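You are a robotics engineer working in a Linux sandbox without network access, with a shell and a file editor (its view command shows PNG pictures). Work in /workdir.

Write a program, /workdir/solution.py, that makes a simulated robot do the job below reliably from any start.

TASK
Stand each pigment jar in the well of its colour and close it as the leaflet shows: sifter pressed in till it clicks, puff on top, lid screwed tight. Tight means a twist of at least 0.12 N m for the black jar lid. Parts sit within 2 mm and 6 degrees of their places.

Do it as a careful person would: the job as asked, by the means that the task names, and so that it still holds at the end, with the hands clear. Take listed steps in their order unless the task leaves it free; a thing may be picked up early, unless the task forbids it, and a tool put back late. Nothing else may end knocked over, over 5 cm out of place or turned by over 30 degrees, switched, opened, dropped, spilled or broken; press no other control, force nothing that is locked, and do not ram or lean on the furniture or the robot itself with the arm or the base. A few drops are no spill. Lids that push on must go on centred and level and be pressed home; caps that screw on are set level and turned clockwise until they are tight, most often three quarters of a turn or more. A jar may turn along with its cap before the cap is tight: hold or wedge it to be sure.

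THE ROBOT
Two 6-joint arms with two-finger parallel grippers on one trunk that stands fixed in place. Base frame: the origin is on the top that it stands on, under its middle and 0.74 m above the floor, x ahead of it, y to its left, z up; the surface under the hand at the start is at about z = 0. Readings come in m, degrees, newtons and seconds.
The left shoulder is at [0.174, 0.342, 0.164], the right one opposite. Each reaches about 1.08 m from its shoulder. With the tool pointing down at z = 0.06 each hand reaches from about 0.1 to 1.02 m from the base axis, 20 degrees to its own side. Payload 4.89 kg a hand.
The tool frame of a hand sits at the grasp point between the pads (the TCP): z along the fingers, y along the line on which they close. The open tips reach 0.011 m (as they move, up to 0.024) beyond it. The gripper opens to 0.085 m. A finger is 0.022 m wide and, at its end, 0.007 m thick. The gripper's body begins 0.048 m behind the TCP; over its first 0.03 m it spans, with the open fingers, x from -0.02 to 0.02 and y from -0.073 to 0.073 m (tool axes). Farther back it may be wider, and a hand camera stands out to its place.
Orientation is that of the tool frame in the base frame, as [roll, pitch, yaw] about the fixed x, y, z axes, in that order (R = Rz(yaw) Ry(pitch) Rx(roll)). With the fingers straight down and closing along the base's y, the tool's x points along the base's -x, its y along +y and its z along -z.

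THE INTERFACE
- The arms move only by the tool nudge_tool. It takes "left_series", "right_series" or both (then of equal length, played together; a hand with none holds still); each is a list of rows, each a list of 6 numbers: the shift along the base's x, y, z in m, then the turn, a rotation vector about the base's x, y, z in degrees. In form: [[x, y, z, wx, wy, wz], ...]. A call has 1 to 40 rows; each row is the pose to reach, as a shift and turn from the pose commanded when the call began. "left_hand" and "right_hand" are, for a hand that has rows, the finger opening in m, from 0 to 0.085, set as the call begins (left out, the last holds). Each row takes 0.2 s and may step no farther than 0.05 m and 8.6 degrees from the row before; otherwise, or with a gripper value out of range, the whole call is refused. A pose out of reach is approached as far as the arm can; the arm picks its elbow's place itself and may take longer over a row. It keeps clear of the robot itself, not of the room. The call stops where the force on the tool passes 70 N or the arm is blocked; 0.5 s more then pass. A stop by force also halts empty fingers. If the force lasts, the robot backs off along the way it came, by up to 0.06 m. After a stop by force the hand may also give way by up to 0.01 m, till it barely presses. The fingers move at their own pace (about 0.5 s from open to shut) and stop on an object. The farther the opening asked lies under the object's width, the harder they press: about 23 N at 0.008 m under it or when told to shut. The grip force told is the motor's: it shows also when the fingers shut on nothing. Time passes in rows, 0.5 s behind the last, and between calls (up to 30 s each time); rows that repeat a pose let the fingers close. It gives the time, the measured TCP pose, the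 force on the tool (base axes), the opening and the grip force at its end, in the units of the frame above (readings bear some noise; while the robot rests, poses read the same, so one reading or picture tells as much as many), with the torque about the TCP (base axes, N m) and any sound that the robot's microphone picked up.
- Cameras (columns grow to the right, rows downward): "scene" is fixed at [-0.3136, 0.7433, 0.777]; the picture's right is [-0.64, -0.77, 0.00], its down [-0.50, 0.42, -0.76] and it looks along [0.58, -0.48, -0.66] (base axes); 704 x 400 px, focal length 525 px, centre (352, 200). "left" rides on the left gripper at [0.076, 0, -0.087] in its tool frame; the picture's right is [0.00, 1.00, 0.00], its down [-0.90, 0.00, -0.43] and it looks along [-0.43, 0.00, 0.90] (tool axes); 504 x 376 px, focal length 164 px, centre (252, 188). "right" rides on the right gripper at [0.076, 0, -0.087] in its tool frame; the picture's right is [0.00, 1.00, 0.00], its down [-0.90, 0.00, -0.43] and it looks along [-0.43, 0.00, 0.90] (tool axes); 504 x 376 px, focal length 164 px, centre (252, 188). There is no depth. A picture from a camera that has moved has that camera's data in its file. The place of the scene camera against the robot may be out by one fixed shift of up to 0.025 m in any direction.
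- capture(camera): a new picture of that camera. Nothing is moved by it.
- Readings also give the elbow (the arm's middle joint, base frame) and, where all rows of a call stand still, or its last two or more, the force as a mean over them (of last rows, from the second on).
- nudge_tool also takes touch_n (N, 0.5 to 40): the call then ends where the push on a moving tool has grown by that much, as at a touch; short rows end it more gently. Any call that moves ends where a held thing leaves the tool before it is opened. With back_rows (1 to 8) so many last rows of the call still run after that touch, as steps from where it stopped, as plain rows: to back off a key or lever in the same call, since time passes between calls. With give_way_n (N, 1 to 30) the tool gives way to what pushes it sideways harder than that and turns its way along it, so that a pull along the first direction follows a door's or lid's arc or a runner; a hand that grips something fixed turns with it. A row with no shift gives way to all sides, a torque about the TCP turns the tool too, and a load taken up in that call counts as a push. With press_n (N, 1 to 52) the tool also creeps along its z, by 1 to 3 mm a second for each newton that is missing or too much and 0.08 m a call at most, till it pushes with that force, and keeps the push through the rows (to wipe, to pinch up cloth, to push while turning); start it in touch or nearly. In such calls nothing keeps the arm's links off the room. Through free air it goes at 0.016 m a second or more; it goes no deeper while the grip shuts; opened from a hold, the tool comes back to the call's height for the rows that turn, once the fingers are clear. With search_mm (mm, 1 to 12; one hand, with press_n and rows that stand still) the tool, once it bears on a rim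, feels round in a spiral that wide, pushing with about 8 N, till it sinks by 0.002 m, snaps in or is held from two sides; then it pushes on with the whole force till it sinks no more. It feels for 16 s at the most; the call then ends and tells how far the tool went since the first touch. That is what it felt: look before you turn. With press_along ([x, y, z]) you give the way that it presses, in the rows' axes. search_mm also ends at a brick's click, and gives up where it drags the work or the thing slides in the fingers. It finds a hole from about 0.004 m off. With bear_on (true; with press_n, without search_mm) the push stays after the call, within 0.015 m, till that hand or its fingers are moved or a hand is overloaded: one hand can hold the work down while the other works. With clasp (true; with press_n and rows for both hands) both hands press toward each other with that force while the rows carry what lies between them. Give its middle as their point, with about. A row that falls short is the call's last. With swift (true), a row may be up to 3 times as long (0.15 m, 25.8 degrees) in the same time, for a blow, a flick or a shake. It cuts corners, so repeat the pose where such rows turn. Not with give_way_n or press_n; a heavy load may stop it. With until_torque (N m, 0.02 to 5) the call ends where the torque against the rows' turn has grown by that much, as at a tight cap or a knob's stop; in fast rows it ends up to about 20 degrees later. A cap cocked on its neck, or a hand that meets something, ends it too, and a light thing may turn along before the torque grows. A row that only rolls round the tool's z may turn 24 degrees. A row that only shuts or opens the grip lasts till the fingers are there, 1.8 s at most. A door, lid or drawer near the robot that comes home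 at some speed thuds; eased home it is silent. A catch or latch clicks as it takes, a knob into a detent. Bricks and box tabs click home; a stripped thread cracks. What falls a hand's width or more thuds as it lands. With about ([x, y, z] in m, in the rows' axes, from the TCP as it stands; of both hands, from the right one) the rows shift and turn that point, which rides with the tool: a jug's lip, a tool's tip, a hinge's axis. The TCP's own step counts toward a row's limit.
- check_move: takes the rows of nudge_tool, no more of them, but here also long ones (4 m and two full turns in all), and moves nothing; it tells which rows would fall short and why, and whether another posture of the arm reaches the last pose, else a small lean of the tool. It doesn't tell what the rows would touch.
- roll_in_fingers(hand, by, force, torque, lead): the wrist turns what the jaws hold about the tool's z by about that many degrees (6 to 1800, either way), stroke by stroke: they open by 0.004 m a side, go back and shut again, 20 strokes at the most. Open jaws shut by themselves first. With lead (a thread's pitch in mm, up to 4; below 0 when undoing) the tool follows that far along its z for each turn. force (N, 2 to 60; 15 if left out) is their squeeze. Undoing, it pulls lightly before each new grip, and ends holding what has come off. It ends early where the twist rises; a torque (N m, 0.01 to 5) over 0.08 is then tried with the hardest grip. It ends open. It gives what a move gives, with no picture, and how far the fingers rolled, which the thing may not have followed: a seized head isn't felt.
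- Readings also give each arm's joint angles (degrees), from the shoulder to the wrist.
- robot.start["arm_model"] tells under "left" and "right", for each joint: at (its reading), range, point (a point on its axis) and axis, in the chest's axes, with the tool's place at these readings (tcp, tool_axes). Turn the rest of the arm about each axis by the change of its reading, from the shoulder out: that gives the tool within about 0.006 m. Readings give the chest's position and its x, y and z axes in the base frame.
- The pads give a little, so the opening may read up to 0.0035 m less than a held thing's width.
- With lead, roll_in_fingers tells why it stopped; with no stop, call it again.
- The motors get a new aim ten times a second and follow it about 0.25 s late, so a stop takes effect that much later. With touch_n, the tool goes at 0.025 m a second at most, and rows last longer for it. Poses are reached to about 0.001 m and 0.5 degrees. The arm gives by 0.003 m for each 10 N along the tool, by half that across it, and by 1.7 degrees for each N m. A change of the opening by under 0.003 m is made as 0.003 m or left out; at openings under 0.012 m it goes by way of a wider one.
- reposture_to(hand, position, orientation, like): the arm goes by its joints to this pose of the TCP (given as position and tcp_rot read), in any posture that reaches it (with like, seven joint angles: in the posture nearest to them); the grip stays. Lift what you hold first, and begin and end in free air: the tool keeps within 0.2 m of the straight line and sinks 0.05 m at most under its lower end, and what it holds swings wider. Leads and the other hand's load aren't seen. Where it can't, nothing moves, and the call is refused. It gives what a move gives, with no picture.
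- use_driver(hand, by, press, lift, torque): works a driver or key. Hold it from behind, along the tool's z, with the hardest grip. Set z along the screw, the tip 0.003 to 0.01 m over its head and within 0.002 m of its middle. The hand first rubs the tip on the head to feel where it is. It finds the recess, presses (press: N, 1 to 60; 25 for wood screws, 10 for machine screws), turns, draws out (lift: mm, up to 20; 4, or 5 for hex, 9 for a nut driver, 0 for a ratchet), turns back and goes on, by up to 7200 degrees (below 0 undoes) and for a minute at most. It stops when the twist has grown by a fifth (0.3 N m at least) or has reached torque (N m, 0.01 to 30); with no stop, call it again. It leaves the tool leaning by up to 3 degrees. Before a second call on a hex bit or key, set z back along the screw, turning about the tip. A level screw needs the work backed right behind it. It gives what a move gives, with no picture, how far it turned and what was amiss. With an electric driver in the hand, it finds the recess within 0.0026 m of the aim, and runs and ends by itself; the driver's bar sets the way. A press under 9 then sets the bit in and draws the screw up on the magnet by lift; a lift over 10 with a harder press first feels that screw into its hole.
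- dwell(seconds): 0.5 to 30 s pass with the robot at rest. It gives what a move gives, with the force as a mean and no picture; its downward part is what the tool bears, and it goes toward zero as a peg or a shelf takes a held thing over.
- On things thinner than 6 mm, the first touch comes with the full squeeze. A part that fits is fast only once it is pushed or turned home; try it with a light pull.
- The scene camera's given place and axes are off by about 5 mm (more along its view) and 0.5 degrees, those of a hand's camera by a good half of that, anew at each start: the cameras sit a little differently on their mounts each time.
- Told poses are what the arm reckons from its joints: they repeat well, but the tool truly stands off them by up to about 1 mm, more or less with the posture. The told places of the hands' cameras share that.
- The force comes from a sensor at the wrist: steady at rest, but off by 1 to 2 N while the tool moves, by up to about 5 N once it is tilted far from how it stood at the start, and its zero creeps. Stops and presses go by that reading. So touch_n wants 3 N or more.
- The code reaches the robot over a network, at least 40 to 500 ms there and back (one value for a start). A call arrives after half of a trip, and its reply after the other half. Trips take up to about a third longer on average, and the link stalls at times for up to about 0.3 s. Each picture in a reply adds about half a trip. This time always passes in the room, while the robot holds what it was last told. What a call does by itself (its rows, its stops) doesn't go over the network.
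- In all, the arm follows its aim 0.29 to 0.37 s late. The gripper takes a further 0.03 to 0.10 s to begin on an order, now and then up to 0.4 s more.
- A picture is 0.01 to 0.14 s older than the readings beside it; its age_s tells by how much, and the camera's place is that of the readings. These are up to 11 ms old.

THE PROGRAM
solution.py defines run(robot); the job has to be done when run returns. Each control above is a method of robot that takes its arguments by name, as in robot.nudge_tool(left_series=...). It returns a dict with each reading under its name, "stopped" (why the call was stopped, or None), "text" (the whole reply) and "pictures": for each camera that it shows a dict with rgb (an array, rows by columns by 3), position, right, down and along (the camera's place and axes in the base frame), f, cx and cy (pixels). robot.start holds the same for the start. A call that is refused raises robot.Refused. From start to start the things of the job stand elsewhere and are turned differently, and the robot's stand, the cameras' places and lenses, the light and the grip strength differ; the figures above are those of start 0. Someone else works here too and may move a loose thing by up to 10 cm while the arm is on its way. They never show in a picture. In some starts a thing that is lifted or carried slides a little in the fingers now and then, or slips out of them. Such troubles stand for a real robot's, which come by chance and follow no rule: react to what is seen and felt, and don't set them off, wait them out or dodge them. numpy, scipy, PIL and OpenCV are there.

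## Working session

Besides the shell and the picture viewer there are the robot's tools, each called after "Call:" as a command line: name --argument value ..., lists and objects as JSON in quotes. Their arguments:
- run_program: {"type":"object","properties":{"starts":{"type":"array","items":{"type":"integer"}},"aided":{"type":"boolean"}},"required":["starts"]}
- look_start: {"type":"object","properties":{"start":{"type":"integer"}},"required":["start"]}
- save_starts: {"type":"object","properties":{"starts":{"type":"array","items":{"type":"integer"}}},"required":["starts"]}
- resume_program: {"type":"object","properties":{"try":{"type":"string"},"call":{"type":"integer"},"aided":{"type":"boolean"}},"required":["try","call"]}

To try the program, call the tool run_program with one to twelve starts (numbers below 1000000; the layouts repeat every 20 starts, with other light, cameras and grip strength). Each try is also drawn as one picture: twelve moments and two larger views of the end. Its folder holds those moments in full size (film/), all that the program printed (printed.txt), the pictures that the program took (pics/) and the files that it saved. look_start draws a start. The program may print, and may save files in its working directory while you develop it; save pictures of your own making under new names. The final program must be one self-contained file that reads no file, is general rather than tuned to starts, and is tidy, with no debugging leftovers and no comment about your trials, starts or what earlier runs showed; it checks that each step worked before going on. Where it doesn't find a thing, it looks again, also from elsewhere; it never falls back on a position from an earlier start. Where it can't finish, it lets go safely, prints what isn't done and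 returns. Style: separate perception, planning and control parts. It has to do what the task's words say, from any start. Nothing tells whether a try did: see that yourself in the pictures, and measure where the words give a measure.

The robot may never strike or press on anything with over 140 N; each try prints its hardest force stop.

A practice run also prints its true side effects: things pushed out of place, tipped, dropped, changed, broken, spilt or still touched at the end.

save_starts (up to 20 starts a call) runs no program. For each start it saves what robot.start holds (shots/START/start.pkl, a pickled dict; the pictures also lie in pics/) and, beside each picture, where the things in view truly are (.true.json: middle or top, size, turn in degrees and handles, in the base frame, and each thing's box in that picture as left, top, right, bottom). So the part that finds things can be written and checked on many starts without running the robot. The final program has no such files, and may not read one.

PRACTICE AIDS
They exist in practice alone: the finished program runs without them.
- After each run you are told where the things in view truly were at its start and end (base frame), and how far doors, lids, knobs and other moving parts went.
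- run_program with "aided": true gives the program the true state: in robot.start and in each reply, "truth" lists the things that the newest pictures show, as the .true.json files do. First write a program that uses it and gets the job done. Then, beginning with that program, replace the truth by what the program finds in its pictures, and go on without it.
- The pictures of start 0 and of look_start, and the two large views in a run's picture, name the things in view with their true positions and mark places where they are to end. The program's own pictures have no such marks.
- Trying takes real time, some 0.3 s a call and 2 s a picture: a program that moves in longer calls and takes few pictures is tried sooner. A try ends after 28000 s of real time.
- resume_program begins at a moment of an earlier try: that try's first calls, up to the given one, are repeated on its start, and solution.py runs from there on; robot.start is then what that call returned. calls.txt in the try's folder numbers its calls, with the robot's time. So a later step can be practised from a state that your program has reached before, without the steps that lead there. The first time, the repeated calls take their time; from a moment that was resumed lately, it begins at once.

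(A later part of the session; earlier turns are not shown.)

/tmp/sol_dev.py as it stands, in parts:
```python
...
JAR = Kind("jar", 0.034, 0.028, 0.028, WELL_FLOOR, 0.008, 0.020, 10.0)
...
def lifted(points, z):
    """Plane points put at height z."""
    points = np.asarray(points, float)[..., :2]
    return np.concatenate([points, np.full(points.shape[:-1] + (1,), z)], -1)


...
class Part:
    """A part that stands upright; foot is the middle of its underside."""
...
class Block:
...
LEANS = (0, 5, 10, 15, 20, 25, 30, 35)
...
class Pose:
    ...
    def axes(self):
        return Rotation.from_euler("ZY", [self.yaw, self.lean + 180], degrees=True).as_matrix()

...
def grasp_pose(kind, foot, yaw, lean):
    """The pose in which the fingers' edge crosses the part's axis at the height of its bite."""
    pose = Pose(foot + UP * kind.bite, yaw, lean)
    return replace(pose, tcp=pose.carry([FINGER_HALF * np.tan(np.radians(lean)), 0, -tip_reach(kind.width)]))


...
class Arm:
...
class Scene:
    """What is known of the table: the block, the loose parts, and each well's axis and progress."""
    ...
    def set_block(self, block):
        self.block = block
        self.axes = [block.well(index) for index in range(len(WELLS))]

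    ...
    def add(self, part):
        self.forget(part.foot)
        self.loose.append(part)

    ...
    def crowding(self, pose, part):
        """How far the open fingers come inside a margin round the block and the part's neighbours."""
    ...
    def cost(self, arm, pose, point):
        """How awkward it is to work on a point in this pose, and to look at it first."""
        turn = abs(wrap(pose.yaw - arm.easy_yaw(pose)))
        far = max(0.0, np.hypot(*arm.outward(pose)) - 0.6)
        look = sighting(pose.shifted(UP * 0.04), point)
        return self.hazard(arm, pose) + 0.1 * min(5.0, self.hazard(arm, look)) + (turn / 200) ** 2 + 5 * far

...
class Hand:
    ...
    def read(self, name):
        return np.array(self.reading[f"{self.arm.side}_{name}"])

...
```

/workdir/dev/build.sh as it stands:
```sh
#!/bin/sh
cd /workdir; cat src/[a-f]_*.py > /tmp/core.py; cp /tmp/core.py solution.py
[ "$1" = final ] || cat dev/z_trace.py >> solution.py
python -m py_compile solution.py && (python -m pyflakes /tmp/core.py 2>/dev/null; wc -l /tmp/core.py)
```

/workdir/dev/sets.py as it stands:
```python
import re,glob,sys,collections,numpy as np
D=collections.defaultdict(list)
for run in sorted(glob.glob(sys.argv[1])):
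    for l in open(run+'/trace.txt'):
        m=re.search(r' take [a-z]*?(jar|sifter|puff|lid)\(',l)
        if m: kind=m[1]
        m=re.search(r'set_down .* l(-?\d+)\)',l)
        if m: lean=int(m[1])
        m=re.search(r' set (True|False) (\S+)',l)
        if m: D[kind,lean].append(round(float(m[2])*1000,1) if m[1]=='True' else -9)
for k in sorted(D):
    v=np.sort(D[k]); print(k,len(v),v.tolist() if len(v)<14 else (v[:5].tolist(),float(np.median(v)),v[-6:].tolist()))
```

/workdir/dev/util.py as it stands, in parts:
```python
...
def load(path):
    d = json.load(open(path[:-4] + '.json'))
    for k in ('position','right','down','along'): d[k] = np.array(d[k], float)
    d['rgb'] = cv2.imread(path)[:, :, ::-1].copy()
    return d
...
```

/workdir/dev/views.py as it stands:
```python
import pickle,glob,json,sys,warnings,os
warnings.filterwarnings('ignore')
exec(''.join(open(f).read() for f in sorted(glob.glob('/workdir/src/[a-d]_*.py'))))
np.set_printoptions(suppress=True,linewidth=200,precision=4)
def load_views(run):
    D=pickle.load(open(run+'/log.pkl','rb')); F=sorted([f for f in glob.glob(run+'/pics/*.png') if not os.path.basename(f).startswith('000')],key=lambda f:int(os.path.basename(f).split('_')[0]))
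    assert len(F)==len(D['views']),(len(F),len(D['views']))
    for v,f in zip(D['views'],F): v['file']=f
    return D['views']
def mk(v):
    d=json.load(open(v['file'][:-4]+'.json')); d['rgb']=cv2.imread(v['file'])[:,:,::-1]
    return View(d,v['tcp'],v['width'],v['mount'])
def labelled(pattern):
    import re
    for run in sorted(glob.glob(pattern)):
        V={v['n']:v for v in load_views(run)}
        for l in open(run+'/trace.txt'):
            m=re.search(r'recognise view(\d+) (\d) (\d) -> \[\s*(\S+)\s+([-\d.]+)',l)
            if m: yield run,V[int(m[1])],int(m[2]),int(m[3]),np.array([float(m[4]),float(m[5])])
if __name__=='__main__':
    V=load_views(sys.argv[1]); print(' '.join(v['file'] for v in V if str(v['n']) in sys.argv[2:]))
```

View /tmp/m.png

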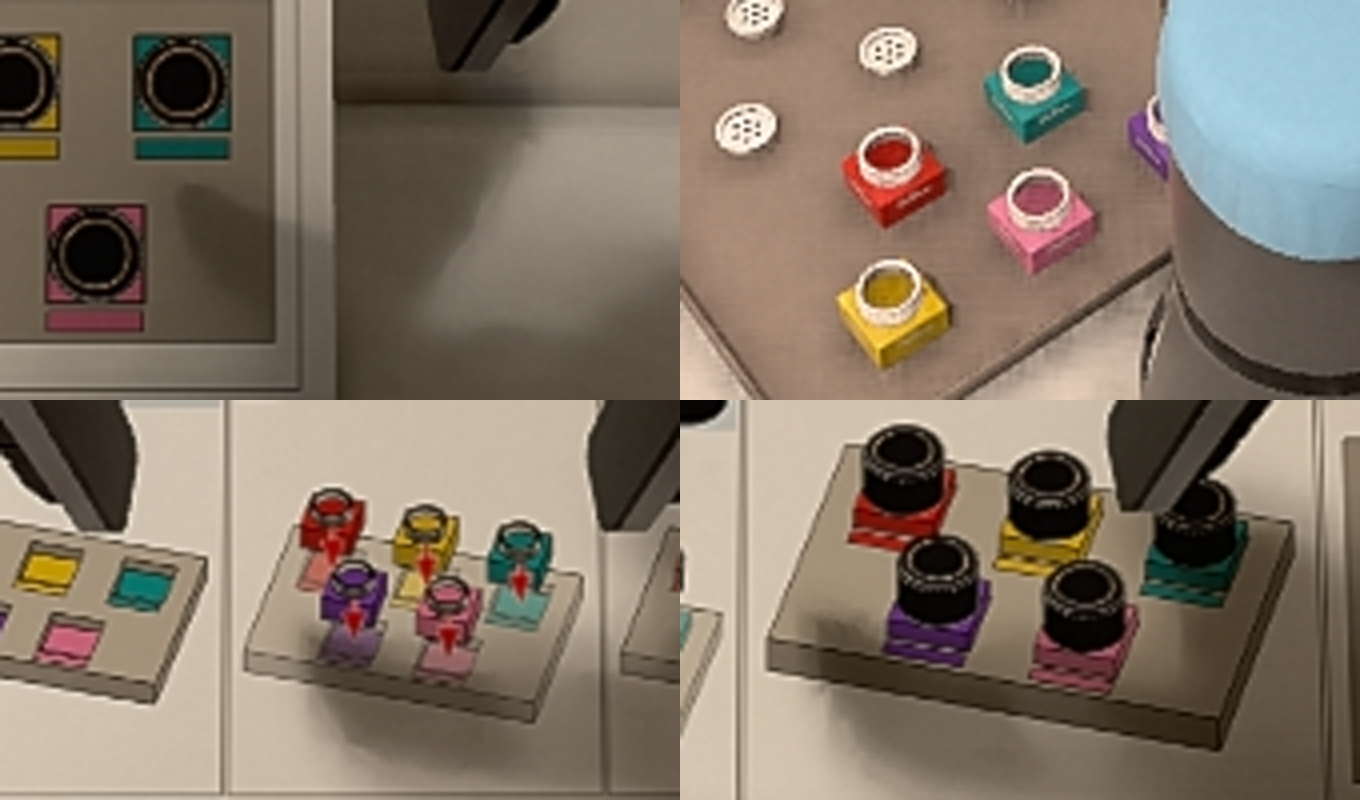

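```bash
cd /workdir && cat > /tmp/t.py <<'EOF'
exec(open('/workdir/dev/views.py').read().split("if __name__")[0])
for run in sorted(glob.glob('runs/01[45]_start*'),key=lambda r:int(r.split('start')[1])):
    s=int(run.split('start')[1])
    st=pickle.load(open(f'shots/{s%20}/start.pkl','rb'))
    arms=[Arm(side,np.add(st["chest position"], st["arm_model"][side]["point"][0])[:2]) for side in ('left','right')]
    T={}
    for v in load_views(run):
        for t in v['truth'] or []:
            if 'pigment' in t['name'] or 'block' in t['name']: T.setdefault(t['name'],t)
    sc=Scene(); b=T.pop('jar block'); sc.set_block(Block(np.array(b['centre'][:2]),b['yaw']))
    import re
    out=[]
    jars=[Part(JAR,lifted(t['centre'],.004),t['yaw']) for t in T.values()]; sc.loose=jars
    for j in jars:
        row=[]
        for w in range(5):
            free=tied=(99,)
            for arm in arms:
                for lean in LEANS:
                    P=[grasp_pose(JAR,j.foot,j.yaw+90*k,lean) for k in range(4)]; Q=[grasp_pose(JAR,lifted(sc.axes[w],JAR.seat),sc.block.yaw+90*k,lean) for k in range(4)]
                    p=[sc.cost(arm,x,j.foot)+sc.crowding(x,j)/.001 for x in P]; q=[sc.cost(arm,x,lifted(sc.axes[w],0.01)) for x in Q]
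                    free=min(free,(min(p)+min(q)+lean/20,lean)); tied=min(tied,(min(np.add(p,q))+lean/20,lean))
            row.append((tied[0],tied[1],free[0],free[1]))
        out.append(max(row))
    print(s,b['yaw'],[j.yaw for j in jars],' '.join('%.1f/%d(%.1f/%d)'%o for o in out))
EOF
python /tmp/t.py
```

```text
1 -176.0 [-86.0, -86.0, -86.0, -86.0, -86.0] 0.2/0(0.2/0) 0.7/10(0.6/10) 0.3/0(0.2/0) 0.8/15(0.8/15) 0.9/15(0.8/15)
2 -153.0 [-89.0, -89.0, -89.0, -89.0, -89.0] 0.1/0(0.1/0) 0.6/10(0.6/10) 0.1/0(0.1/0) 0.3/5(0.3/5) 0.6/10(0.6/10)
3 -9.0 [-98.0, -98.0, -98.0, -98.0, -98.0] 0.6/0(0.0/0) 1.0/5(0.3/5) 0.5/0(0.1/0) 1.5/0(0.8/15) 2.9/10(0.8/15)
4 147.0 [-93.0, -93.0, -93.0, -93.0, -93.0] 0.1/0(0.1/0) 0.5/10(0.5/10) 0.1/0(0.0/0) 1.0/15(0.8/15) 1.1/15(0.8/15)
5 -1.0 [-91.0, -91.0, -91.0, -91.0, -91.0] 0.5/0(0.1/0) 1.7/5(0.3/5) 0.4/0(0.1/0) 1.7/0(0.8/15) 4.1/10(0.8/15)
6 89.0 [-86.0, -86.0, -86.0, -86.0, -86.0] 0.3/0(0.1/0) 1.5/25(0.8/15) 0.3/0(0.0/0) 1.4/20(0.6/10) 2.1/0(0.8/15)
7 106.0 [-89.0, -89.0, -89.0, -89.0, -89.0] 0.3/0(0.2/0) 0.6/10(0.5/10) 0.3/0(0.2/0) 1.9/0(0.8/15) 1.5/30(0.8/15)
8 168.0 [-91.0, -91.0, -91.0, -91.0, -91.0] 0.2/0(0.2/0) 0.5/10(0.5/10) 0.2/0(0.1/0) 0.9/15(0.8/15) 0.9/15(0.8/15)
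9 -23.0 [-93.0, -93.0, -93.0, -93.0, -93.0] 0.3/0(0.0/0) 0.7/5(0.5/10) 0.2/0(0.0/0) 0.9/15(0.8/15) 1.0/15(0.8/15)
10 7.0 [-87.0, -87.0, -87.0, -87.0, -87.0] 0.5/0(0.1/0) 1.1/5(0.4/5) 0.4/0(0.1/0) 1.2/20(0.5/10) 2.1/25(0.6/10)
11 119.0 [-94.0, -94.0, -94.0, -94.0, -94.0, -90.0, -94.0] 0.1/0(0.1/0) 0.6/10(0.5/10) 0.3/0(0.3/0) 1.2/15(0.8/15) 1.2/15(0.8/15) 0.5/0(0.1/0) 0.1/0(0.1/0)
12 38.0 [-96.0, -96.0, -96.0, -96.0, -96.0] 0.5/0(0.1/0) 0.5/0(0.1/0) 0.5/0(0.1/0) 1.8/25(0.8/15) 1.3/20(0.6/10)
13 142.0 [-91.0, -91.0, -91.0, -91.0, -91.0] 0.1/0(0.1/0) 0.1/0(0.1/0) 0.1/0(0.0/0) 0.8/10(0.5/10) 0.9/10(0.6/10)
14 104.0 [-91.0, -91.0, -91.0, -91.0, -91.0] 1.1/15(0.8/10) 1.8/30(1.5/30) 0.9/10(0.5/10) 1.0/0(0.6/0) 1.3/0(1.0/0)
15 -10.0 [-90.0, -90.0, -90.0, -90.0, -90.0] 0.4/0(0.1/0) 0.7/5(0.3/5) 0.3/0(0.0/0) 0.8/10(0.5/10) 0.9/10(0.5/10)
16 62.0 [-90.0, -90.0, -90.0, -90.0, -90.0] 0.4/0(0.1/0) 0.3/0(0.0/0) 0.4/0(0.0/0) 1.8/25(0.5/10) 1.2/20(0.6/10)
17 -39.0 [-90.0, -90.0, -90.0, -90.0, -90.0] 0.2/0(0.0/0) 0.5/5(0.3/5) 0.2/0(0.0/0) 0.9/15(0.8/15) 0.8/10(0.7/10)
18 162.0 [-92.0, -92.0, -92.0, -92.0, -92.0] 0.0/0(0.0/0) 0.7/10(0.6/10) 0.3/0(0.2/0) 0.9/15(0.8/15) 0.9/15(0.8/15)
19 -159.0 [-87.0, -87.0, -87.0, -87.0, -87.0] 0.1/0(0.1/0) 0.8/15(0.8/15) 0.0/0(0.0/0) 0.3/5(0.3/5) 0.8/15(0.8/15)
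27 106.0 [-89.0, -89.0, -89.0, -89.0, -89.0] 0.3/0(0.2/0) 0.6/10(0.5/10) 0.3/0(0.2/0) 1.9/0(0.8/15) 1.5/30(0.8/15)
```

```bash
cd /workdir && dev/build.sh
```

```text
1302 /tmp/core.py
```

Call:
run_program --starts '[13,9,8,7,100,101,102,103,104,106,110,114]' --aided true

```text
start 13: the program ran to its end; ended at 1445 s after 760 calls; force stops 0; side effects: none; picture: runs/017_start13/film.png
truly, at the start (base frame, m): jar block middle [0.384, 0.186, 0.01], turned 142.0 degrees; red pigment jar middle [0.339, 0.503, 0.018], turned -91.0 degrees; sponge puff middle [0.384, -0.026, 0.012], turned -93.0 degrees; yellow pigment jar middle [0.278, 0.541, 0.018], turned -91.0 degrees; sponge puff middle [0.381, -0.101, 0.012], turned -93.0 degrees; teal pigment jar middle [0.338, 0.428, 0.018], turned -91.0 degrees; sponge puff middle [0.378, -0.176, 0.012], turned -93.0 degrees; purple pigment jar middle [0.276, 0.391, 0.018], turned -91.0 degrees; sponge puff middle [0.445, -0.066, 0.012], turned -93.0 degrees; pink pigment jar middle [0.277, 0.466, 0.018], turned -91.0 degrees; sponge puff middle [0.441, -0.141, 0.012], turned -93.0 degrees; white sifter middle [0.408, 0.54, 0.009], turned -91.0 degrees; black jar lid middle [0.255, -0.02, 0.015], turned -93.0 degrees; white sifter middle [0.407, 0.465, 0.009], turned -91.0 degrees; black jar lid middle [0.251, -0.095, 0.015], turned -93.0 degrees; white sifter middle [0.406, 0.39, 0.009], turned -91.0 degrees
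truly, at the end (base frame, m): jar block middle [0.384, 0.186, 0.01], turned 142.0 degrees; red pigment jar middle [0.414, 0.123, 0.024], turned -130.0 degrees; yellow pigment jar middle [0.365, 0.161, 0.024], turned 140.0 degrees; teal pigment jar middle [0.316, 0.199, 0.024], turned -130.0 degrees; purple pigment jar middle [0.427, 0.191, 0.024], turned -130.0 degrees; pink pigment jar middle [0.378, 0.229, 0.024], turned -130.0 degrees; black jar lid middle [0.365, 0.161, 0.039], turned -64.0 degrees; black jar lid middle [0.316, 0.199, 0.039], turned -50.0 degrees; black jar lid middle [0.378, 0.229, 0.039], turned -52.0 degrees; black jar lid middle [0.414, 0.123, 0.039], turned -78.0 degrees; black jar lid middle [0.427, 0.191, 0.039], turned -50.0 degrees; right pigment jar tray middle [0.343, -0.099, 0.007], turned -93.0 degrees
All five jars stand in their wells, closed tight.
calls 760 pics 126 robot s 1445 cpu 50 setbacks 3

start 9: the program ran to its end; ended at 1205 s after 703 calls; force stops 0; side effects: none; picture: runs/017_start9/film.png
truly, at the start (base frame, m): jar block middle [0.307, 0.196, 0.01], turned -23.0 degrees; red pigment jar middle [0.314, 0.5, 0.018], turned -93.0 degrees; sponge puff middle [0.394, -0.047, 0.012], turned -95.0 degrees; yellow pigment jar middle [0.255, 0.541, 0.018], turned -93.0 degrees; sponge puff middle [0.388, -0.122, 0.012], turned -95.0 degrees; teal pigment jar middle [0.31, 0.425, 0.018], turned -93.0 degrees; sponge puff middle [0.382, -0.197, 0.012], turned -95.0 degrees; purple pigment jar middle [0.246, 0.391, 0.018], turned -93.0 degrees; sponge puff middle [0.453, -0.089, 0.012], turned -95.0 degrees; pink pigment jar middle [0.25, 0.466, 0.018], turned -93.0 degrees; sponge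 puff middle [0.447, -0.164, 0.012], turned -95.0 degrees; white sifter middle [0.384, 0.533, 0.009], turned -93.0 degrees; black jar lid middle [0.265, -0.037, 0.015], turned -95.0 degrees; white sifter middle [0.38, 0.458, 0.009], turned -93.0 degrees; black jar lid middle [0.259, -0.111, 0.015], turned -95.0 degrees; white sifter middle [0.375, 0.383, 0.009], turned -93.0 degrees
truly, at the end (base frame, m): jar block middle [0.307, 0.196, 0.01], turned -23.0 degrees; red pigment jar middle [0.262, 0.249, 0.024], turned 155.0 degrees; yellow pigment jar middle [0.319, 0.225, 0.024], turned 155.0 degrees; teal pigment jar middle [0.376, 0.2, 0.024], turned -115.0 degrees; purple pigment jar middle [0.266, 0.18, 0.024], turned -115.0 degrees; pink pigment jar middle [0.323, 0.155, 0.024], turned -115.0 degrees; black jar lid middle [0.262, 0.249, 0.039], turned -66.0 degrees; black jar lid middle [0.376, 0.2, 0.039], turned -52.0 degrees; black jar lid middle [0.323, 0.155, 0.039], turned -62.0 degrees; black jar lid middle [0.319, 0.225, 0.039], turned -67.0 degrees; black jar lid middle [0.266, 0.18, 0.039], turned -67.0 degrees; right pigment jar tray middle [0.35, -0.119, 0.007], turned -95.0 degrees
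All five jars stand in their wells, closed tight.
calls 703 pics 114 robot s 1205 cpu 42 setbacks 1

start 8: the program ran to its end; ended at 1331 s after 706 calls; force stops 0; side effects: none; picture: runs/017_start8/film.png
truly, at the start (base frame, m): jar block middle [0.392, 0.159, 0.01], turned 168.0 degrees; red pigment jar middle [0.319, 0.493, 0.018], turned -91.0 degrees; sponge puff middle [0.375, -0.032, 0.012], turned -88.0 degrees; yellow pigment jar middle [0.258, 0.531, 0.018], turned -91.0 degrees; sponge puff middle [0.378, -0.107, 0.012], turned -88.0 degrees; teal pigment jar middle [0.319, 0.418, 0.018], turned -91.0 degrees; sponge puff middle [0.38, -0.182, 0.012], turned -88.0 degrees; purple pigment jar middle [0.256, 0.381, 0.018], turned -91.0 degrees; sponge puff middle [0.439, -0.068, 0.012], turned -88.0 degrees; pink pigment jar middle [0.257, 0.456, 0.018], turned -91.0 degrees; sponge puff middle [0.441, -0.143, 0.012], turned -88.0 degrees; white sifter middle [0.388, 0.529, 0.009], turned -91.0 degrees; black jar lid middle [0.246, -0.037, 0.015], turned -88.0 degrees; white sifter middle [0.387, 0.454, 0.009], turned -91.0 degrees; black jar lid middle [0.248, -0.112, 0.015], turned -88.0 degrees; white sifter middle [0.386, 0.379, 0.009], turned -91.0 degrees
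truly, at the end (base frame, m): jar block middle [0.392, 0.159, 0.01], turned 168.0 degrees; red pigment jar middle [0.446, 0.116, 0.024], turned 166.0 degrees; yellow pigment jar middle [0.386, 0.129, 0.024], turned 166.0 degrees; teal pigment jar middle [0.325, 0.142, 0.024], turned -104.0 degrees; purple pigment jar middle [0.429, 0.183, 0.024], turned -104.0 degrees; pink pigment jar middle [0.369, 0.196, 0.024], turned -104.0 degrees; black jar lid middle [0.386, 0.129, 0.039], turned -76.0 degrees; black jar lid middle [0.325, 0.142, 0.039], turned -60.0 degrees; black jar lid middle [0.369, 0.196, 0.039], turned -45.0 degrees; black jar lid middle [0.446, 0.116, 0.039], turned -60.0 degrees; black jar lid middle [0.429, 0.183, 0.039], turned -45.0 degrees; folded peach t-shirt middle [0.355, 1.048, 0.031], turned -89.0 degrees; right pigment jar tray middle [0.34, -0.109, 0.007], turned -88.0 degrees
All five jars stand in their wells, closed tight.
calls 706 pics 113 robot s 1330 cpu 45 setbacks 0

start 7: the program ran to its end; ended at 1546 s after 751 calls; force stops 0; side effects: none; picture: runs/017_start7/film.png
truly, at the start (base frame, m): jar block middle [0.265, 0.177, 0.01], turned 106.0 degrees; red pigment jar middle [0.319, 0.498, 0.018], turned -89.0 degrees; sponge puff middle [0.374, -0.036, 0.012], turned -87.0 degrees; yellow pigment jar middle [0.257, 0.534, 0.018], turned -89.0 degrees; sponge puff middle [0.377, -0.111, 0.012], turned -87.0 degrees; teal pigment jar middle [0.321, 0.423, 0.018], turned -89.0 degrees; sponge puff middle [0.381, -0.186, 0.012], turned -87.0 degrees; purple pigment jar middle [0.26, 0.384, 0.018], turned -89.0 degrees; sponge puff middle [0.437, -0.07, 0.012], turned -87.0 degrees; pink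 pigment jar middle [0.258, 0.459, 0.018], turned -89.0 degrees; sponge puff middle [0.441, -0.145, 0.012], turned -87.0 degrees; white sifter middle [0.387, 0.537, 0.009], turned -89.0 degrees; black jar lid middle [0.244, -0.042, 0.015], turned -87.0 degrees; white sifter middle [0.388, 0.462, 0.009], turned -89.0 degrees; black jar lid middle [0.248, -0.117, 0.015], turned -87.0 degrees; white sifter middle [0.39, 0.387, 0.009], turned -89.0 degrees
truly, at the end (base frame, m): jar block middle [0.265, 0.176, 0.01], turned 106.0 degrees; red pigment jar middle [0.252, 0.108, 0.024], turned 104.0 degrees; yellow pigment jar middle [0.235, 0.168, 0.024], turned 104.0 degrees; teal pigment jar middle [0.218, 0.228, 0.024], turned -76.0 degrees; purple pigment jar middle [0.303, 0.155, 0.024], turned -76.0 degrees; pink pigment jar middle [0.286, 0.215, 0.024], turned -76.0 degrees; black jar lid middle [0.252, 0.108, 0.039], turned -59.0 degrees; black jar lid middle [0.218, 0.228, 0.039], turned -43.0 degrees; black jar lid middle [0.286, 0.215, 0.039], turned -44.0 degrees; black jar lid middle [0.235, 0.168, 0.039], turned -74.0 degrees; black jar lid middle [0.303, 0.155, 0.039], turned -60.0 degrees; folded peach t-shirt middle [0.355, 1.048, 0.031], turned -89.0 degrees; right pigment jar tray middle [0.337, -0.115, 0.007], turned -87.0 degrees
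All five jars stand in their wells, closed tight.
calls 751 pics 117 robot s 1546 cpu 50 setbacks 1

start 100: the program ran to its end; ended at 1473 s after 901 calls; force stops 0; side effects: none; picture: runs/017_start100/film.png
truly, at the start (base frame, m): jar block middle [0.346, 0.17, 0.01], turned -15.0 degrees; red pigment jar middle [0.258, 0.506, 0.018], turned -90.0 degrees; sponge puff middle [0.351, -0.027, 0.012], turned -91.0 degrees; yellow pigment jar middle [0.196, 0.543, 0.018], turned -90.0 degrees; sponge puff middle [0.351, -0.102, 0.012], turned -91.0 degrees; teal pigment jar middle [0.259, 0.431, 0.018], turned -90.0 degrees; sponge puff middle [0.35, -0.177, 0.012], turned -91.0 degrees; purple pigment jar middle [0.197, 0.393, 0.018], turned -90.0 degrees; sponge puff middle [0.413, -0.065, 0.012], turned -91.0 degrees; pink pigment jar middle [0.197, 0.468, 0.018], turned -90.0 degrees; sponge puff middle [0.412, -0.14, 0.012], turned -91.0 degrees; white sifter middle [0.326, 0.544, 0.009], turned -90.0 degrees; black jar lid middle [0.221, -0.026, 0.015], turned -91.0 degrees; white sifter middle [0.327, 0.469, 0.009], turned -90.0 degrees; black jar lid middle [0.221, -0.101, 0.015], turned -91.0 degrees; white sifter middle [0.327, 0.394, 0.009], turned -90.0 degrees
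truly, at the end (base frame, m): jar block middle [0.346, 0.17, 0.01], turned -15.0 degrees; red pigment jar middle [0.294, 0.216, 0.024], turned -107.0 degrees; yellow pigment jar middle [0.354, 0.2, 0.024], turned -107.0 degrees; teal pigment jar middle [0.414, 0.184, 0.024], turned -107.0 degrees; purple pigment jar middle [0.282, -0.139, 0.018], turned -135.0 degrees; pink pigment jar middle [0.22, -0.176, 0.018], turned -135.0 degrees; black jar lid middle [0.414, 0.184, 0.039], turned -33.0 degrees; black jar lid middle [0.354, 0.2, 0.039], turned -47.0 degrees; black jar lid middle [0.22, -0.176, 0.039], turned -87.0 degrees; black jar lid middle [0.294, 0.216, 0.039], turned -63.0 degrees; black jar lid middle [0.282, -0.139, 0.039], turned -86.0 degrees; right pigment jar tray middle [0.313, -0.102, 0.007], turned -91.0 degrees
Not done: purple jar, no lid (the block was not found).
Not done: pink jar, no lid (the well does not look as it should).
calls 901 pics 165 robot s 1473 cpu 114 setbacks 32

start 101: the program ran to its end; ended at 1438 s after 725 calls; force stops 0; side effects: none; picture: runs/017_start101/film.png
truly, at the start (base frame, m): jar block middle [0.243, 0.193, 0.01], turned -176.0 degrees; red pigment jar middle [0.307, 0.511, 0.018], turned -86.0 degrees; sponge puff middle [0.389, -0.031, 0.012], turned -87.0 degrees; yellow pigment jar middle [0.243, 0.544, 0.018], turned -86.0 degrees; sponge puff middle [0.393, -0.106, 0.012], turned -87.0 degrees; teal pigment jar middle [0.312, 0.436, 0.018], turned -86.0 degrees; sponge puff middle [0.397, -0.181, 0.012], turned -87.0 degrees; purple pigment jar middle [0.253, 0.395, 0.018], turned -86.0 degrees; sponge puff middle [0.453, -0.065, 0.012], turned -87.0 degrees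; pink pigment jar middle [0.248, 0.469, 0.018], turned -86.0 degrees; sponge puff middle [0.457, -0.14, 0.012], turned -87.0 degrees; white sifter middle [0.373, 0.552, 0.009], turned -86.0 degrees; black jar lid middle [0.259, -0.038, 0.015], turned -87.0 degrees; white sifter middle [0.378, 0.477, 0.009], turned -86.0 degrees; black jar lid middle [0.263, -0.113, 0.015], turned -87.0 degrees; white sifter middle [0.382, 0.403, 0.009], turned -86.0 degrees
truly, at the end (base frame, m): jar block middle [0.243, 0.193, 0.01], turned -176.0 degrees; red pigment jar middle [0.307, 0.166, 0.024], turned -178.0 degrees; yellow pigment jar middle [0.245, 0.162, 0.024], turned -88.0 degrees; teal pigment jar middle [0.183, 0.158, 0.024], turned -88.0 degrees; purple pigment jar middle [0.272, 0.226, 0.024], turned -88.0 degrees; pink pigment jar middle [0.21, 0.222, 0.024], turned -88.0 degrees; black jar lid middle [0.307, 0.166, 0.039], turned -74.0 degrees; black jar lid middle [0.183, 0.158, 0.039], turned -59.0 degrees; black jar lid middle [0.21, 0.222, 0.039], turned -43.0 degrees; black jar lid middle [0.245, 0.162, 0.039], turned -74.0 degrees; black jar lid middle [0.272, 0.226, 0.039], turned -44.0 degrees; right pigment jar tray middle [0.355, -0.108, 0.007], turned -87.0 degrees
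All five jars stand in their wells, closed tight.
calls 725 pics 119 robot s 1438 cpu 54 setbacks 1

start 102: the program ran to its end; ended at 1262 s after 724 calls; force stops 0; side effects: none; picture: runs/017_start102/film.png
truly, at the start (base frame, m): jar block middle [0.333, 0.134, 0.01], turned -153.0 degrees; red pigment jar middle [0.334, 0.448, 0.018], turned -89.0 degrees; sponge puff middle [0.383, -0.093, 0.012], turned -92.0 degrees; sponge puff middle [0.381, -0.168, 0.012], turned -92.0 degrees; teal pigment jar middle [0.336, 0.374, 0.018], turned -89.0 degrees; sponge puff middle [0.378, -0.243, 0.012], turned -92.0 degrees; purple pigment jar middle [0.275, 0.335, 0.018], turned -89.0 degrees; sponge puff middle [0.444, -0.133, 0.012], turned -92.0 degrees; pink pigment jar middle [0.273, 0.41, 0.018], turned -89.0 degrees; sponge puff middle [0.442, -0.208, 0.012], turned -92.0 degrees; white sifter middle [0.402, 0.487, 0.009], turned -89.0 degrees; black jar lid middle [0.254, -0.089, 0.015], turned -92.0 degrees; white sifter middle [0.403, 0.412, 0.009], turned -89.0 degrees; black jar lid middle [0.251, -0.164, 0.015], turned -92.0 degrees; white sifter middle [0.405, 0.337, 0.009], turned -89.0 degrees; black jar lid middle [0.249, -0.239, 0.015], turned -92.0 degrees
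truly, at the end (base frame, m): jar block middle [0.333, 0.134, 0.01], turned -153.0 degrees; red pigment jar middle [0.403, 0.135, 0.024], turned -155.0 degrees; sponge puff middle [0.403, 0.136, 0.043], turned -50.0 degrees; yellow pigment jar middle [0.348, 0.107, 0.024], turned -155.0 degrees; sponge puff middle [0.293, 0.078, 0.043], turned -76.0 degrees; teal pigment jar middle [0.293, 0.078, 0.024], turned -155.0 degrees; purple pigment jar middle [0.347, 0.176, 0.024], turned -155.0 degrees; sponge puff middle [0.348, 0.106, 0.043], turned -121.0 degrees; pink pigment jar middle [0.292, 0.148, 0.024], turned -155.0 degrees; sponge puff middle [0.347, 0.175, 0.043], turned -65.0 degrees; white sifter middle [0.347, 0.176, 0.038], turned -136.0 degrees; black jar lid middle [0.403, 0.135, 0.039], turned -94.0 degrees; white sifter middle [0.293, 0.078, 0.038], turned 165.0 degrees; black jar lid middle [0.347, 0.176, 0.039], turned -64.0 degrees; white sifter middle [0.403, 0.135, 0.038], turned -166.0 degrees; black jar lid middle [0.292, 0.148, 0.039], turned -49.0 degrees
All five jars stand in their wells, closed tight.
calls 724 pics 115 robot s 1262 cpu 48 setbacks 0

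start 103: the program ran to its end; ended at 1501 s after 793 calls; force stops 0; side effects: none; picture: runs/017_start103/film.png
truly, at the start (base frame, m): jar block middle [0.261, 0.148, 0.01], turned -9.0 degrees; red pigment jar middle [0.32, 0.507, 0.018], turned -98.0 degrees; sponge puff middle [0.398, -0.023, 0.012], turned -88.0 degrees; yellow pigment jar middle [0.263, 0.553, 0.018], turned -98.0 degrees; sponge puff middle [0.401, -0.098, 0.012], turned -88.0 degrees; teal pigment jar middle [0.31, 0.433, 0.018], turned -98.0 degrees; sponge puff middle [0.404, -0.173, 0.012], turned -88.0 degrees; purple pigment jar middle [0.244, 0.404, 0.018], turned -98.0 degrees; sponge puff middle [0.462, -0.058, 0.012], turned -88.0 degrees; pink pigment jar middle [0.254, 0.478, 0.018], turned -98.0 degrees; sponge puff middle [0.465, -0.132, 0.012], turned -88.0 degrees; white sifter middle [0.392, 0.535, 0.009], turned -98.0 degrees; black jar lid middle [0.268, -0.028, 0.015], turned -88.0 degrees; white sifter middle [0.382, 0.461, 0.009], turned -98.0 degrees; black jar lid middle [0.271, -0.103, 0.015], turned -88.0 degrees; white sifter middle [0.372, 0.387, 0.009], turned -98.0 degrees
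truly, at the end (base frame, m): jar block middle [0.262, 0.147, 0.01], turned -9.0 degrees; red pigment jar middle [0.205, 0.188, 0.024], turned 169.0 degrees; yellow pigment jar middle [0.267, 0.178, 0.024], turned 169.0 degrees; teal pigment jar middle [0.328, 0.168, 0.024], turned -101.0 degrees; purple pigment jar middle [0.226, 0.122, 0.024], turned -101.0 degrees; pink pigment jar middle [0.287, 0.112, 0.024], turned -101.0 degrees; black jar lid middle [0.205, 0.188, 0.039], turned -75.0 degrees; black jar lid middle [0.328, 0.168, 0.039], turned -45.0 degrees; black jar lid middle [0.287, 0.112, 0.039], turned -60.0 degrees; black jar lid middle [0.267, 0.178, 0.039], turned -75.0 degrees; black jar lid middle [0.226, 0.122, 0.039], turned -92.0 degrees; folded peach t-shirt middle [0.355, 1.048, 0.031], turned -89.0 degrees; folded peach t-shirt middle [0.358, 1.052, 0.01], turned -91.0 degrees; right pigment jar tray middle [0.363, -0.099, 0.007], turned -88.0 degrees
All five jars stand in their wells, closed tight.
calls 793 pics 129 robot s 1501 cpu 48 setbacks 3

start 104: the program ran to its end; ended at 1232 s after 707 calls; force stops 0; side effects: none; picture: runs/017_start104/film.png
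truly, at the start (base frame, m): jar block middle [0.395, 0.172, 0.01], turned 147.0 degrees; red pigment jar middle [0.314, 0.497, 0.018], turned -93.0 degrees; sponge puff middle [0.395, -0.025, 0.012], turned -90.0 degrees; yellow pigment jar middle [0.254, 0.537, 0.018], turned -93.0 degrees; sponge puff middle [0.395, -0.1, 0.012], turned -90.0 degrees; teal pigment jar middle [0.311, 0.422, 0.018], turned -93.0 degrees; sponge puff middle [0.395, -0.175, 0.012], turned -90.0 degrees; purple pigment jar middle [0.247, 0.388, 0.018], turned -93.0 degrees; sponge puff middle [0.457, -0.062, 0.012], turned -90.0 degrees; pink pigment jar middle [0.251, 0.462, 0.018], turned -93.0 degrees; sponge puff middle [0.457, -0.137, 0.012], turned -90.0 degrees; white sifter middle [0.384, 0.531, 0.009], turned -93.0 degrees; black jar lid middle [0.265, -0.025, 0.015], turned -90.0 degrees; white sifter middle [0.38, 0.456, 0.009], turned -93.0 degrees; black jar lid middle [0.265, -0.1, 0.015], turned -90.0 degrees; white sifter middle [0.377, 0.381, 0.009], turned -93.0 degrees
truly, at the end (base frame, m): jar block middle [0.395, 0.172, 0.01], turned 147.0 degrees; red pigment jar middle [0.431, 0.112, 0.024], turned 145.0 degrees; yellow pigment jar middle [0.379, 0.146, 0.024], turned 145.0 degrees; teal pigment jar middle [0.326, 0.179, 0.024], turned -125.0 degrees; purple pigment jar middle [0.438, 0.181, 0.024], turned -125.0 degrees; pink pigment jar middle [0.386, 0.215, 0.024], turned -125.0 degrees; black jar lid middle [0.379, 0.146, 0.039], turned -62.0 degrees; black jar lid middle [0.326, 0.179, 0.039], turned -46.0 degrees; black jar lid middle [0.386, 0.215, 0.039], turned -47.0 degrees; black jar lid middle [0.431, 0.112, 0.039], turned -77.0 degrees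; black jar lid middle [0.438, 0.181, 0.039], turned -62.0 degrees; right pigment jar tray middle [0.357, -0.1, 0.007], turned -90.0 degrees
All five jars stand in their wells, closed tight.
calls 707 pics 115 robot s 1232 cpu 49 setbacks 0

start 106: the program ran to its end; ended at 1474 s after 735 calls; force stops 0; side effects: none; picture: runs/017_start106/film.png
truly, at the start (base frame, m): jar block middle [0.316, 0.152, 0.01], turned 89.0 degrees; red pigment jar middle [0.307, 0.457, 0.018], turned -86.0 degrees; sponge puff middle [0.398, -0.081, 0.012], turned -89.0 degrees; yellow pigment jar middle [0.242, 0.49, 0.018], turned -86.0 degrees; sponge puff middle [0.399, -0.156, 0.012], turned -89.0 degrees; teal pigment jar middle [0.312, 0.382, 0.018], turned -86.0 degrees; sponge puff middle [0.4, -0.231, 0.012], turned -89.0 degrees; purple pigment jar middle [0.253, 0.34, 0.018], turned -86.0 degrees; sponge puff middle [0.46, -0.118, 0.012], turned -89.0 degrees; pink pigment jar middle [0.248, 0.415, 0.018], turned -86.0 degrees; sponge puff middle [0.461, -0.193, 0.012], turned -89.0 degrees; white sifter middle [0.372, 0.499, 0.009], turned -86.0 degrees; black jar lid middle [0.268, -0.083, 0.015], turned -89.0 degrees; white sifter middle [0.377, 0.424, 0.009], turned -86.0 degrees; black jar lid middle [0.269, -0.158, 0.015], turned -89.0 degrees; white sifter middle [0.383, 0.35, 0.009], turned -86.0 degrees
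truly, at the end (base frame, m): jar block middle [0.316, 0.152, 0.01], turned 89.0 degrees; red pigment jar middle [0.284, 0.091, 0.024], turned -93.0 degrees; yellow pigment jar middle [0.285, 0.153, 0.024], turned -93.0 degrees; teal pigment jar middle [0.286, 0.214, 0.024], turned -93.0 degrees; purple pigment jar middle [0.347, 0.12, 0.024], turned -93.0 degrees; pink pigment jar middle [0.348, 0.182, 0.024], turned -93.0 degrees; black jar lid middle [0.284, 0.091, 0.039], turned -61.0 degrees; black jar lid middle [0.286, 0.214, 0.039], turned -46.0 degrees; black jar lid middle [0.348, 0.182, 0.039], turned -46.0 degrees; black jar lid middle [0.285, 0.153, 0.039], turned -76.0 degrees; black jar lid middle [0.347, 0.12, 0.039], turned -61.0 degrees; folded peach t-shirt middle [0.355, 0.998, 0.031], turned -89.0 degrees; right pigment jar tray middle [0.361, -0.157, 0.007], turned -89.0 degrees; folded peach t-shirt middle [0.358, 1.002, 0.01], turned -91.0 degrees
All five jars stand in their wells, closed tight.
calls 735 pics 119 robot s 1474 cpu 53 setbacks 2

start 110: the program ran to its end; ended at 1301 s after 719 calls; force stops 0; side effects: none; picture: runs/017_start110/film.png
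truly, at the start (base frame, m): jar block middle [0.221, 0.161, 0.01], turned 7.0 degrees; red pigment jar middle [0.331, 0.5, 0.018], turned -87.0 degrees; sponge puff middle [0.375, -0.024, 0.012], turned -84.0 degrees; yellow pigment jar middle [0.267, 0.535, 0.018], turned -87.0 degrees; sponge puff middle [0.383, -0.099, 0.012], turned -84.0 degrees; teal pigment jar middle [0.335, 0.425, 0.018], turned -87.0 degrees; sponge puff middle [0.391, -0.173, 0.012], turned -84.0 degrees; purple pigment jar middle [0.275, 0.385, 0.018], turned -87.0 degrees; sponge puff middle [0.441, -0.054, 0.012], turned -84.0 degrees; pink pigment jar middle [0.271, 0.46, 0.018], turned -87.0 degrees; sponge puff middle [0.449, -0.129, 0.012], turned -84.0 degrees; white sifter middle [0.397, 0.541, 0.009], turned -87.0 degrees; black jar lid middle [0.246, -0.038, 0.015], turned -84.0 degrees; white sifter middle [0.401, 0.466, 0.009], turned -87.0 degrees; black jar lid middle [0.254, -0.113, 0.015], turned -84.0 degrees; white sifter middle [0.405, 0.391, 0.009], turned -87.0 degrees
truly, at the end (base frame, m): jar block middle [0.222, 0.161, 0.01], turned 7.0 degrees; red pigment jar middle [0.156, 0.184, 0.024], turned -85.0 degrees; yellow pigment jar middle [0.218, 0.192, 0.024], turned -85.0 degrees; teal pigment jar middle [0.279, 0.2, 0.024], turned -85.0 degrees; purple pigment jar middle [0.195, 0.127, 0.024], turned -175.0 degrees; pink pigment jar middle [0.256, 0.134, 0.024], turned -85.0 degrees; black jar lid middle [0.156, 0.184, 0.039], turned -65.0 degrees; black jar lid middle [0.279, 0.2, 0.039], turned -41.0 degrees; black jar lid middle [0.256, 0.134, 0.039], turned -55.0 degrees; black jar lid middle [0.218, 0.192, 0.039], turned -71.0 degrees; black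 jar lid middle [0.195, 0.127, 0.039], turned -70.0 degrees; right pigment jar tray middle [0.345, -0.103, 0.007], turned -84.0 degrees
All five jars stand in their wells, closed tight.
calls 719 pics 119 robot s 1301 cpu 57 setbacks 1

start 114: the program ran to its end; ended at 1480 s after 718 calls; force stops 0; side effects: none; picture: runs/017_start114/film.png
truly, at the start (base frame, m): jar block middle [0.208, 0.072, 0.01], turned 104.0 degrees; red pigment jar middle [0.262, 0.393, 0.018], turned -91.0 degrees; sponge puff middle [0.35, -0.138, 0.012], turned -93.0 degrees; yellow pigment jar middle [0.2, 0.432, 0.018], turned -91.0 degrees; sponge puff middle [0.346, -0.213, 0.012], turned -93.0 degrees; teal pigment jar middle [0.26, 0.318, 0.018], turned -91.0 degrees; sponge puff middle [0.342, -0.288, 0.012], turned -93.0 degrees; purple pigment jar middle [0.198, 0.282, 0.018], turned -91.0 degrees; sponge puff middle [0.41, -0.179, 0.012], turned -93.0 degrees; pink pigment jar middle [0.199, 0.357, 0.018], turned -91.0 degrees; sponge puff middle [0.406, -0.253, 0.012], turned -93.0 degrees; white sifter middle [0.33, 0.43, 0.009], turned -91.0 degrees; black jar lid middle [0.22, -0.131, 0.015], turned -93.0 degrees; white sifter middle [0.329, 0.355, 0.009], turned -91.0 degrees; black jar lid middle [0.216, -0.206, 0.015], turned -93.0 degrees; white sifter middle [0.328, 0.28, 0.009], turned -91.0 degrees
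truly, at the end (base frame, m): jar block middle [0.208, 0.072, 0.01], turned 104.0 degrees; red pigment jar middle [0.193, 0.005, 0.024], turned -168.0 degrees; sponge puff middle [0.193, 0.004, 0.043], turned -113.0 degrees; yellow pigment jar middle [0.178, 0.065, 0.024], turned -168.0 degrees; sponge puff middle [0.179, 0.064, 0.043], turned -79.0 degrees; teal pigment jar middle [0.163, 0.125, 0.024], turned -168.0 degrees; sponge puff middle [0.231, 0.109, 0.043], turned -37.0 degrees; purple pigment jar middle [0.246, 0.049, 0.024], turned -168.0 degrees; sponge puff middle [0.164, 0.124, 0.043], turned -96.0 degrees; pink pigment jar middle [0.231, 0.11, 0.024], turned -168.0 degrees; white sifter middle [0.246, 0.049, 0.038], turned -168.0 degrees; black jar lid middle [0.178, 0.065, 0.039], turned -65.0 degrees; white sifter middle [0.178, 0.065, 0.038], turned -153.0 degrees; black jar lid middle [0.163, 0.125, 0.039], turned -65.0 degrees; white sifter middle [0.193, 0.005, 0.038], turned -153.0 degrees; black jar lid middle [0.231, 0.11, 0.039], turned -80.0 degrees
All five jars stand in their wells, closed tight.
calls 718 pics 116 robot s 1480 cpu 51 setbacks 1
```

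```bash
cd /workdir && grep -n SETBACK runs/017_start100/trace.txt | head -12; n=$(grep -m1 SETBACK runs/017_start100/trace.txt | awk '{print $1}'); grep -h SETBACK runs/017_start*/trace.txt | cut -c13- | sort | uniq -c | sort -rn; python dev/sets.py 'runs/017_start*'
```

```text
229: 600 1019.3 !! SETBACK in set_down the lid did not go into its place
236: 612 1037.7 !! SETBACK in take_stock the well does not look as it should
242: 621 1047.9 !! SETBACK in take_stock the well does not look as it should
248: 630 1059.3 !! SETBACK in take_stock the well does not look as it should
254: 639 1072.0 !! SETBACK in take_stock the well does not look as it should
260: 648 1086.6 !! SETBACK in take_stock the well does not look as it should
266: 657 1102.0 !! SETBACK in take_stock the well does not look as it should
274: 668 1115.4 !! SETBACK in take_stock the well does not look as it should
284: 685 1149.4 !! SETBACK in set_down the lid did not go into its place
291: 697 1167.5 !! SETBACK in take_stock the well does not look as it should
297: 706 1177.9 !! SETBACK in take_stock the well does not look as it should
303: 715 1190.1 !! SETBACK in take_stock the well does not look as it should
     29 !! SETBACK in take_stock the well does not look as it should
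      3 !! SETBACK in set_down the lid did not go into its place
      3 !! SETBACK in approach the sifter was moved
      2 !! SETBACK in set_down the jar did not go into its place
      2 !! SETBACK in bring the well does not look as it should
      2 !! SETBACK in approach the jar was moved
      1 !! SETBACK in take the part slipped out of the fingers
      1 !! SETBACK in set_down the puff did not go into its place
      1 !! SETBACK in seek_block the block was not found
      1 !! SETBACK in approach the puff was moved
('jar', 0) 23 ([0.4, 0.6, 0.7, 0.7, 0.7], 1.0, [1.2, 1.3, 1.3, 1.3, 1.3, 17.6])
('jar', 5) 3 [2.0, 2.0, 2.4]
('jar', 10) 14 ([2.1, 2.2, 2.3, 2.4, 2.4], 2.55, [2.6, 2.6, 2.7, 2.9, 3.0, 7.2])
('jar', 15) 16 ([2.2, 2.4, 2.6, 2.7, 2.8], 3.05, [3.2, 3.2, 3.2, 3.2, 3.4, 3.4])
('jar', 20) 2 [3.1, 3.2]
('jar', 25) 1 [3.7]
('jar', 30) 3 [3.0, 3.2, 3.2]
('lid', 0) 60 ([-9.0, -9.0, -9.0, -0.5, -0.5], 0.0, [0.2, 0.2, 0.3, 0.3, 0.3, 0.5])
('lid', 10) 1 [-0.4]
('puff', 0) 61 ([-0.3, 0.6, 0.7, 0.9, 1.0], 1.5, [1.9, 2.0, 2.0, 2.0, 2.8, 3.1])
('sifter', 0) 57 ([-0.4, -0.4, -0.4, -0.3, -0.3], 0.1, [0.9, 0.9, 1.0, 1.1, 1.1, 1.1])
('sifter', 5) 3 [-0.3, 0.2, 0.2]
```

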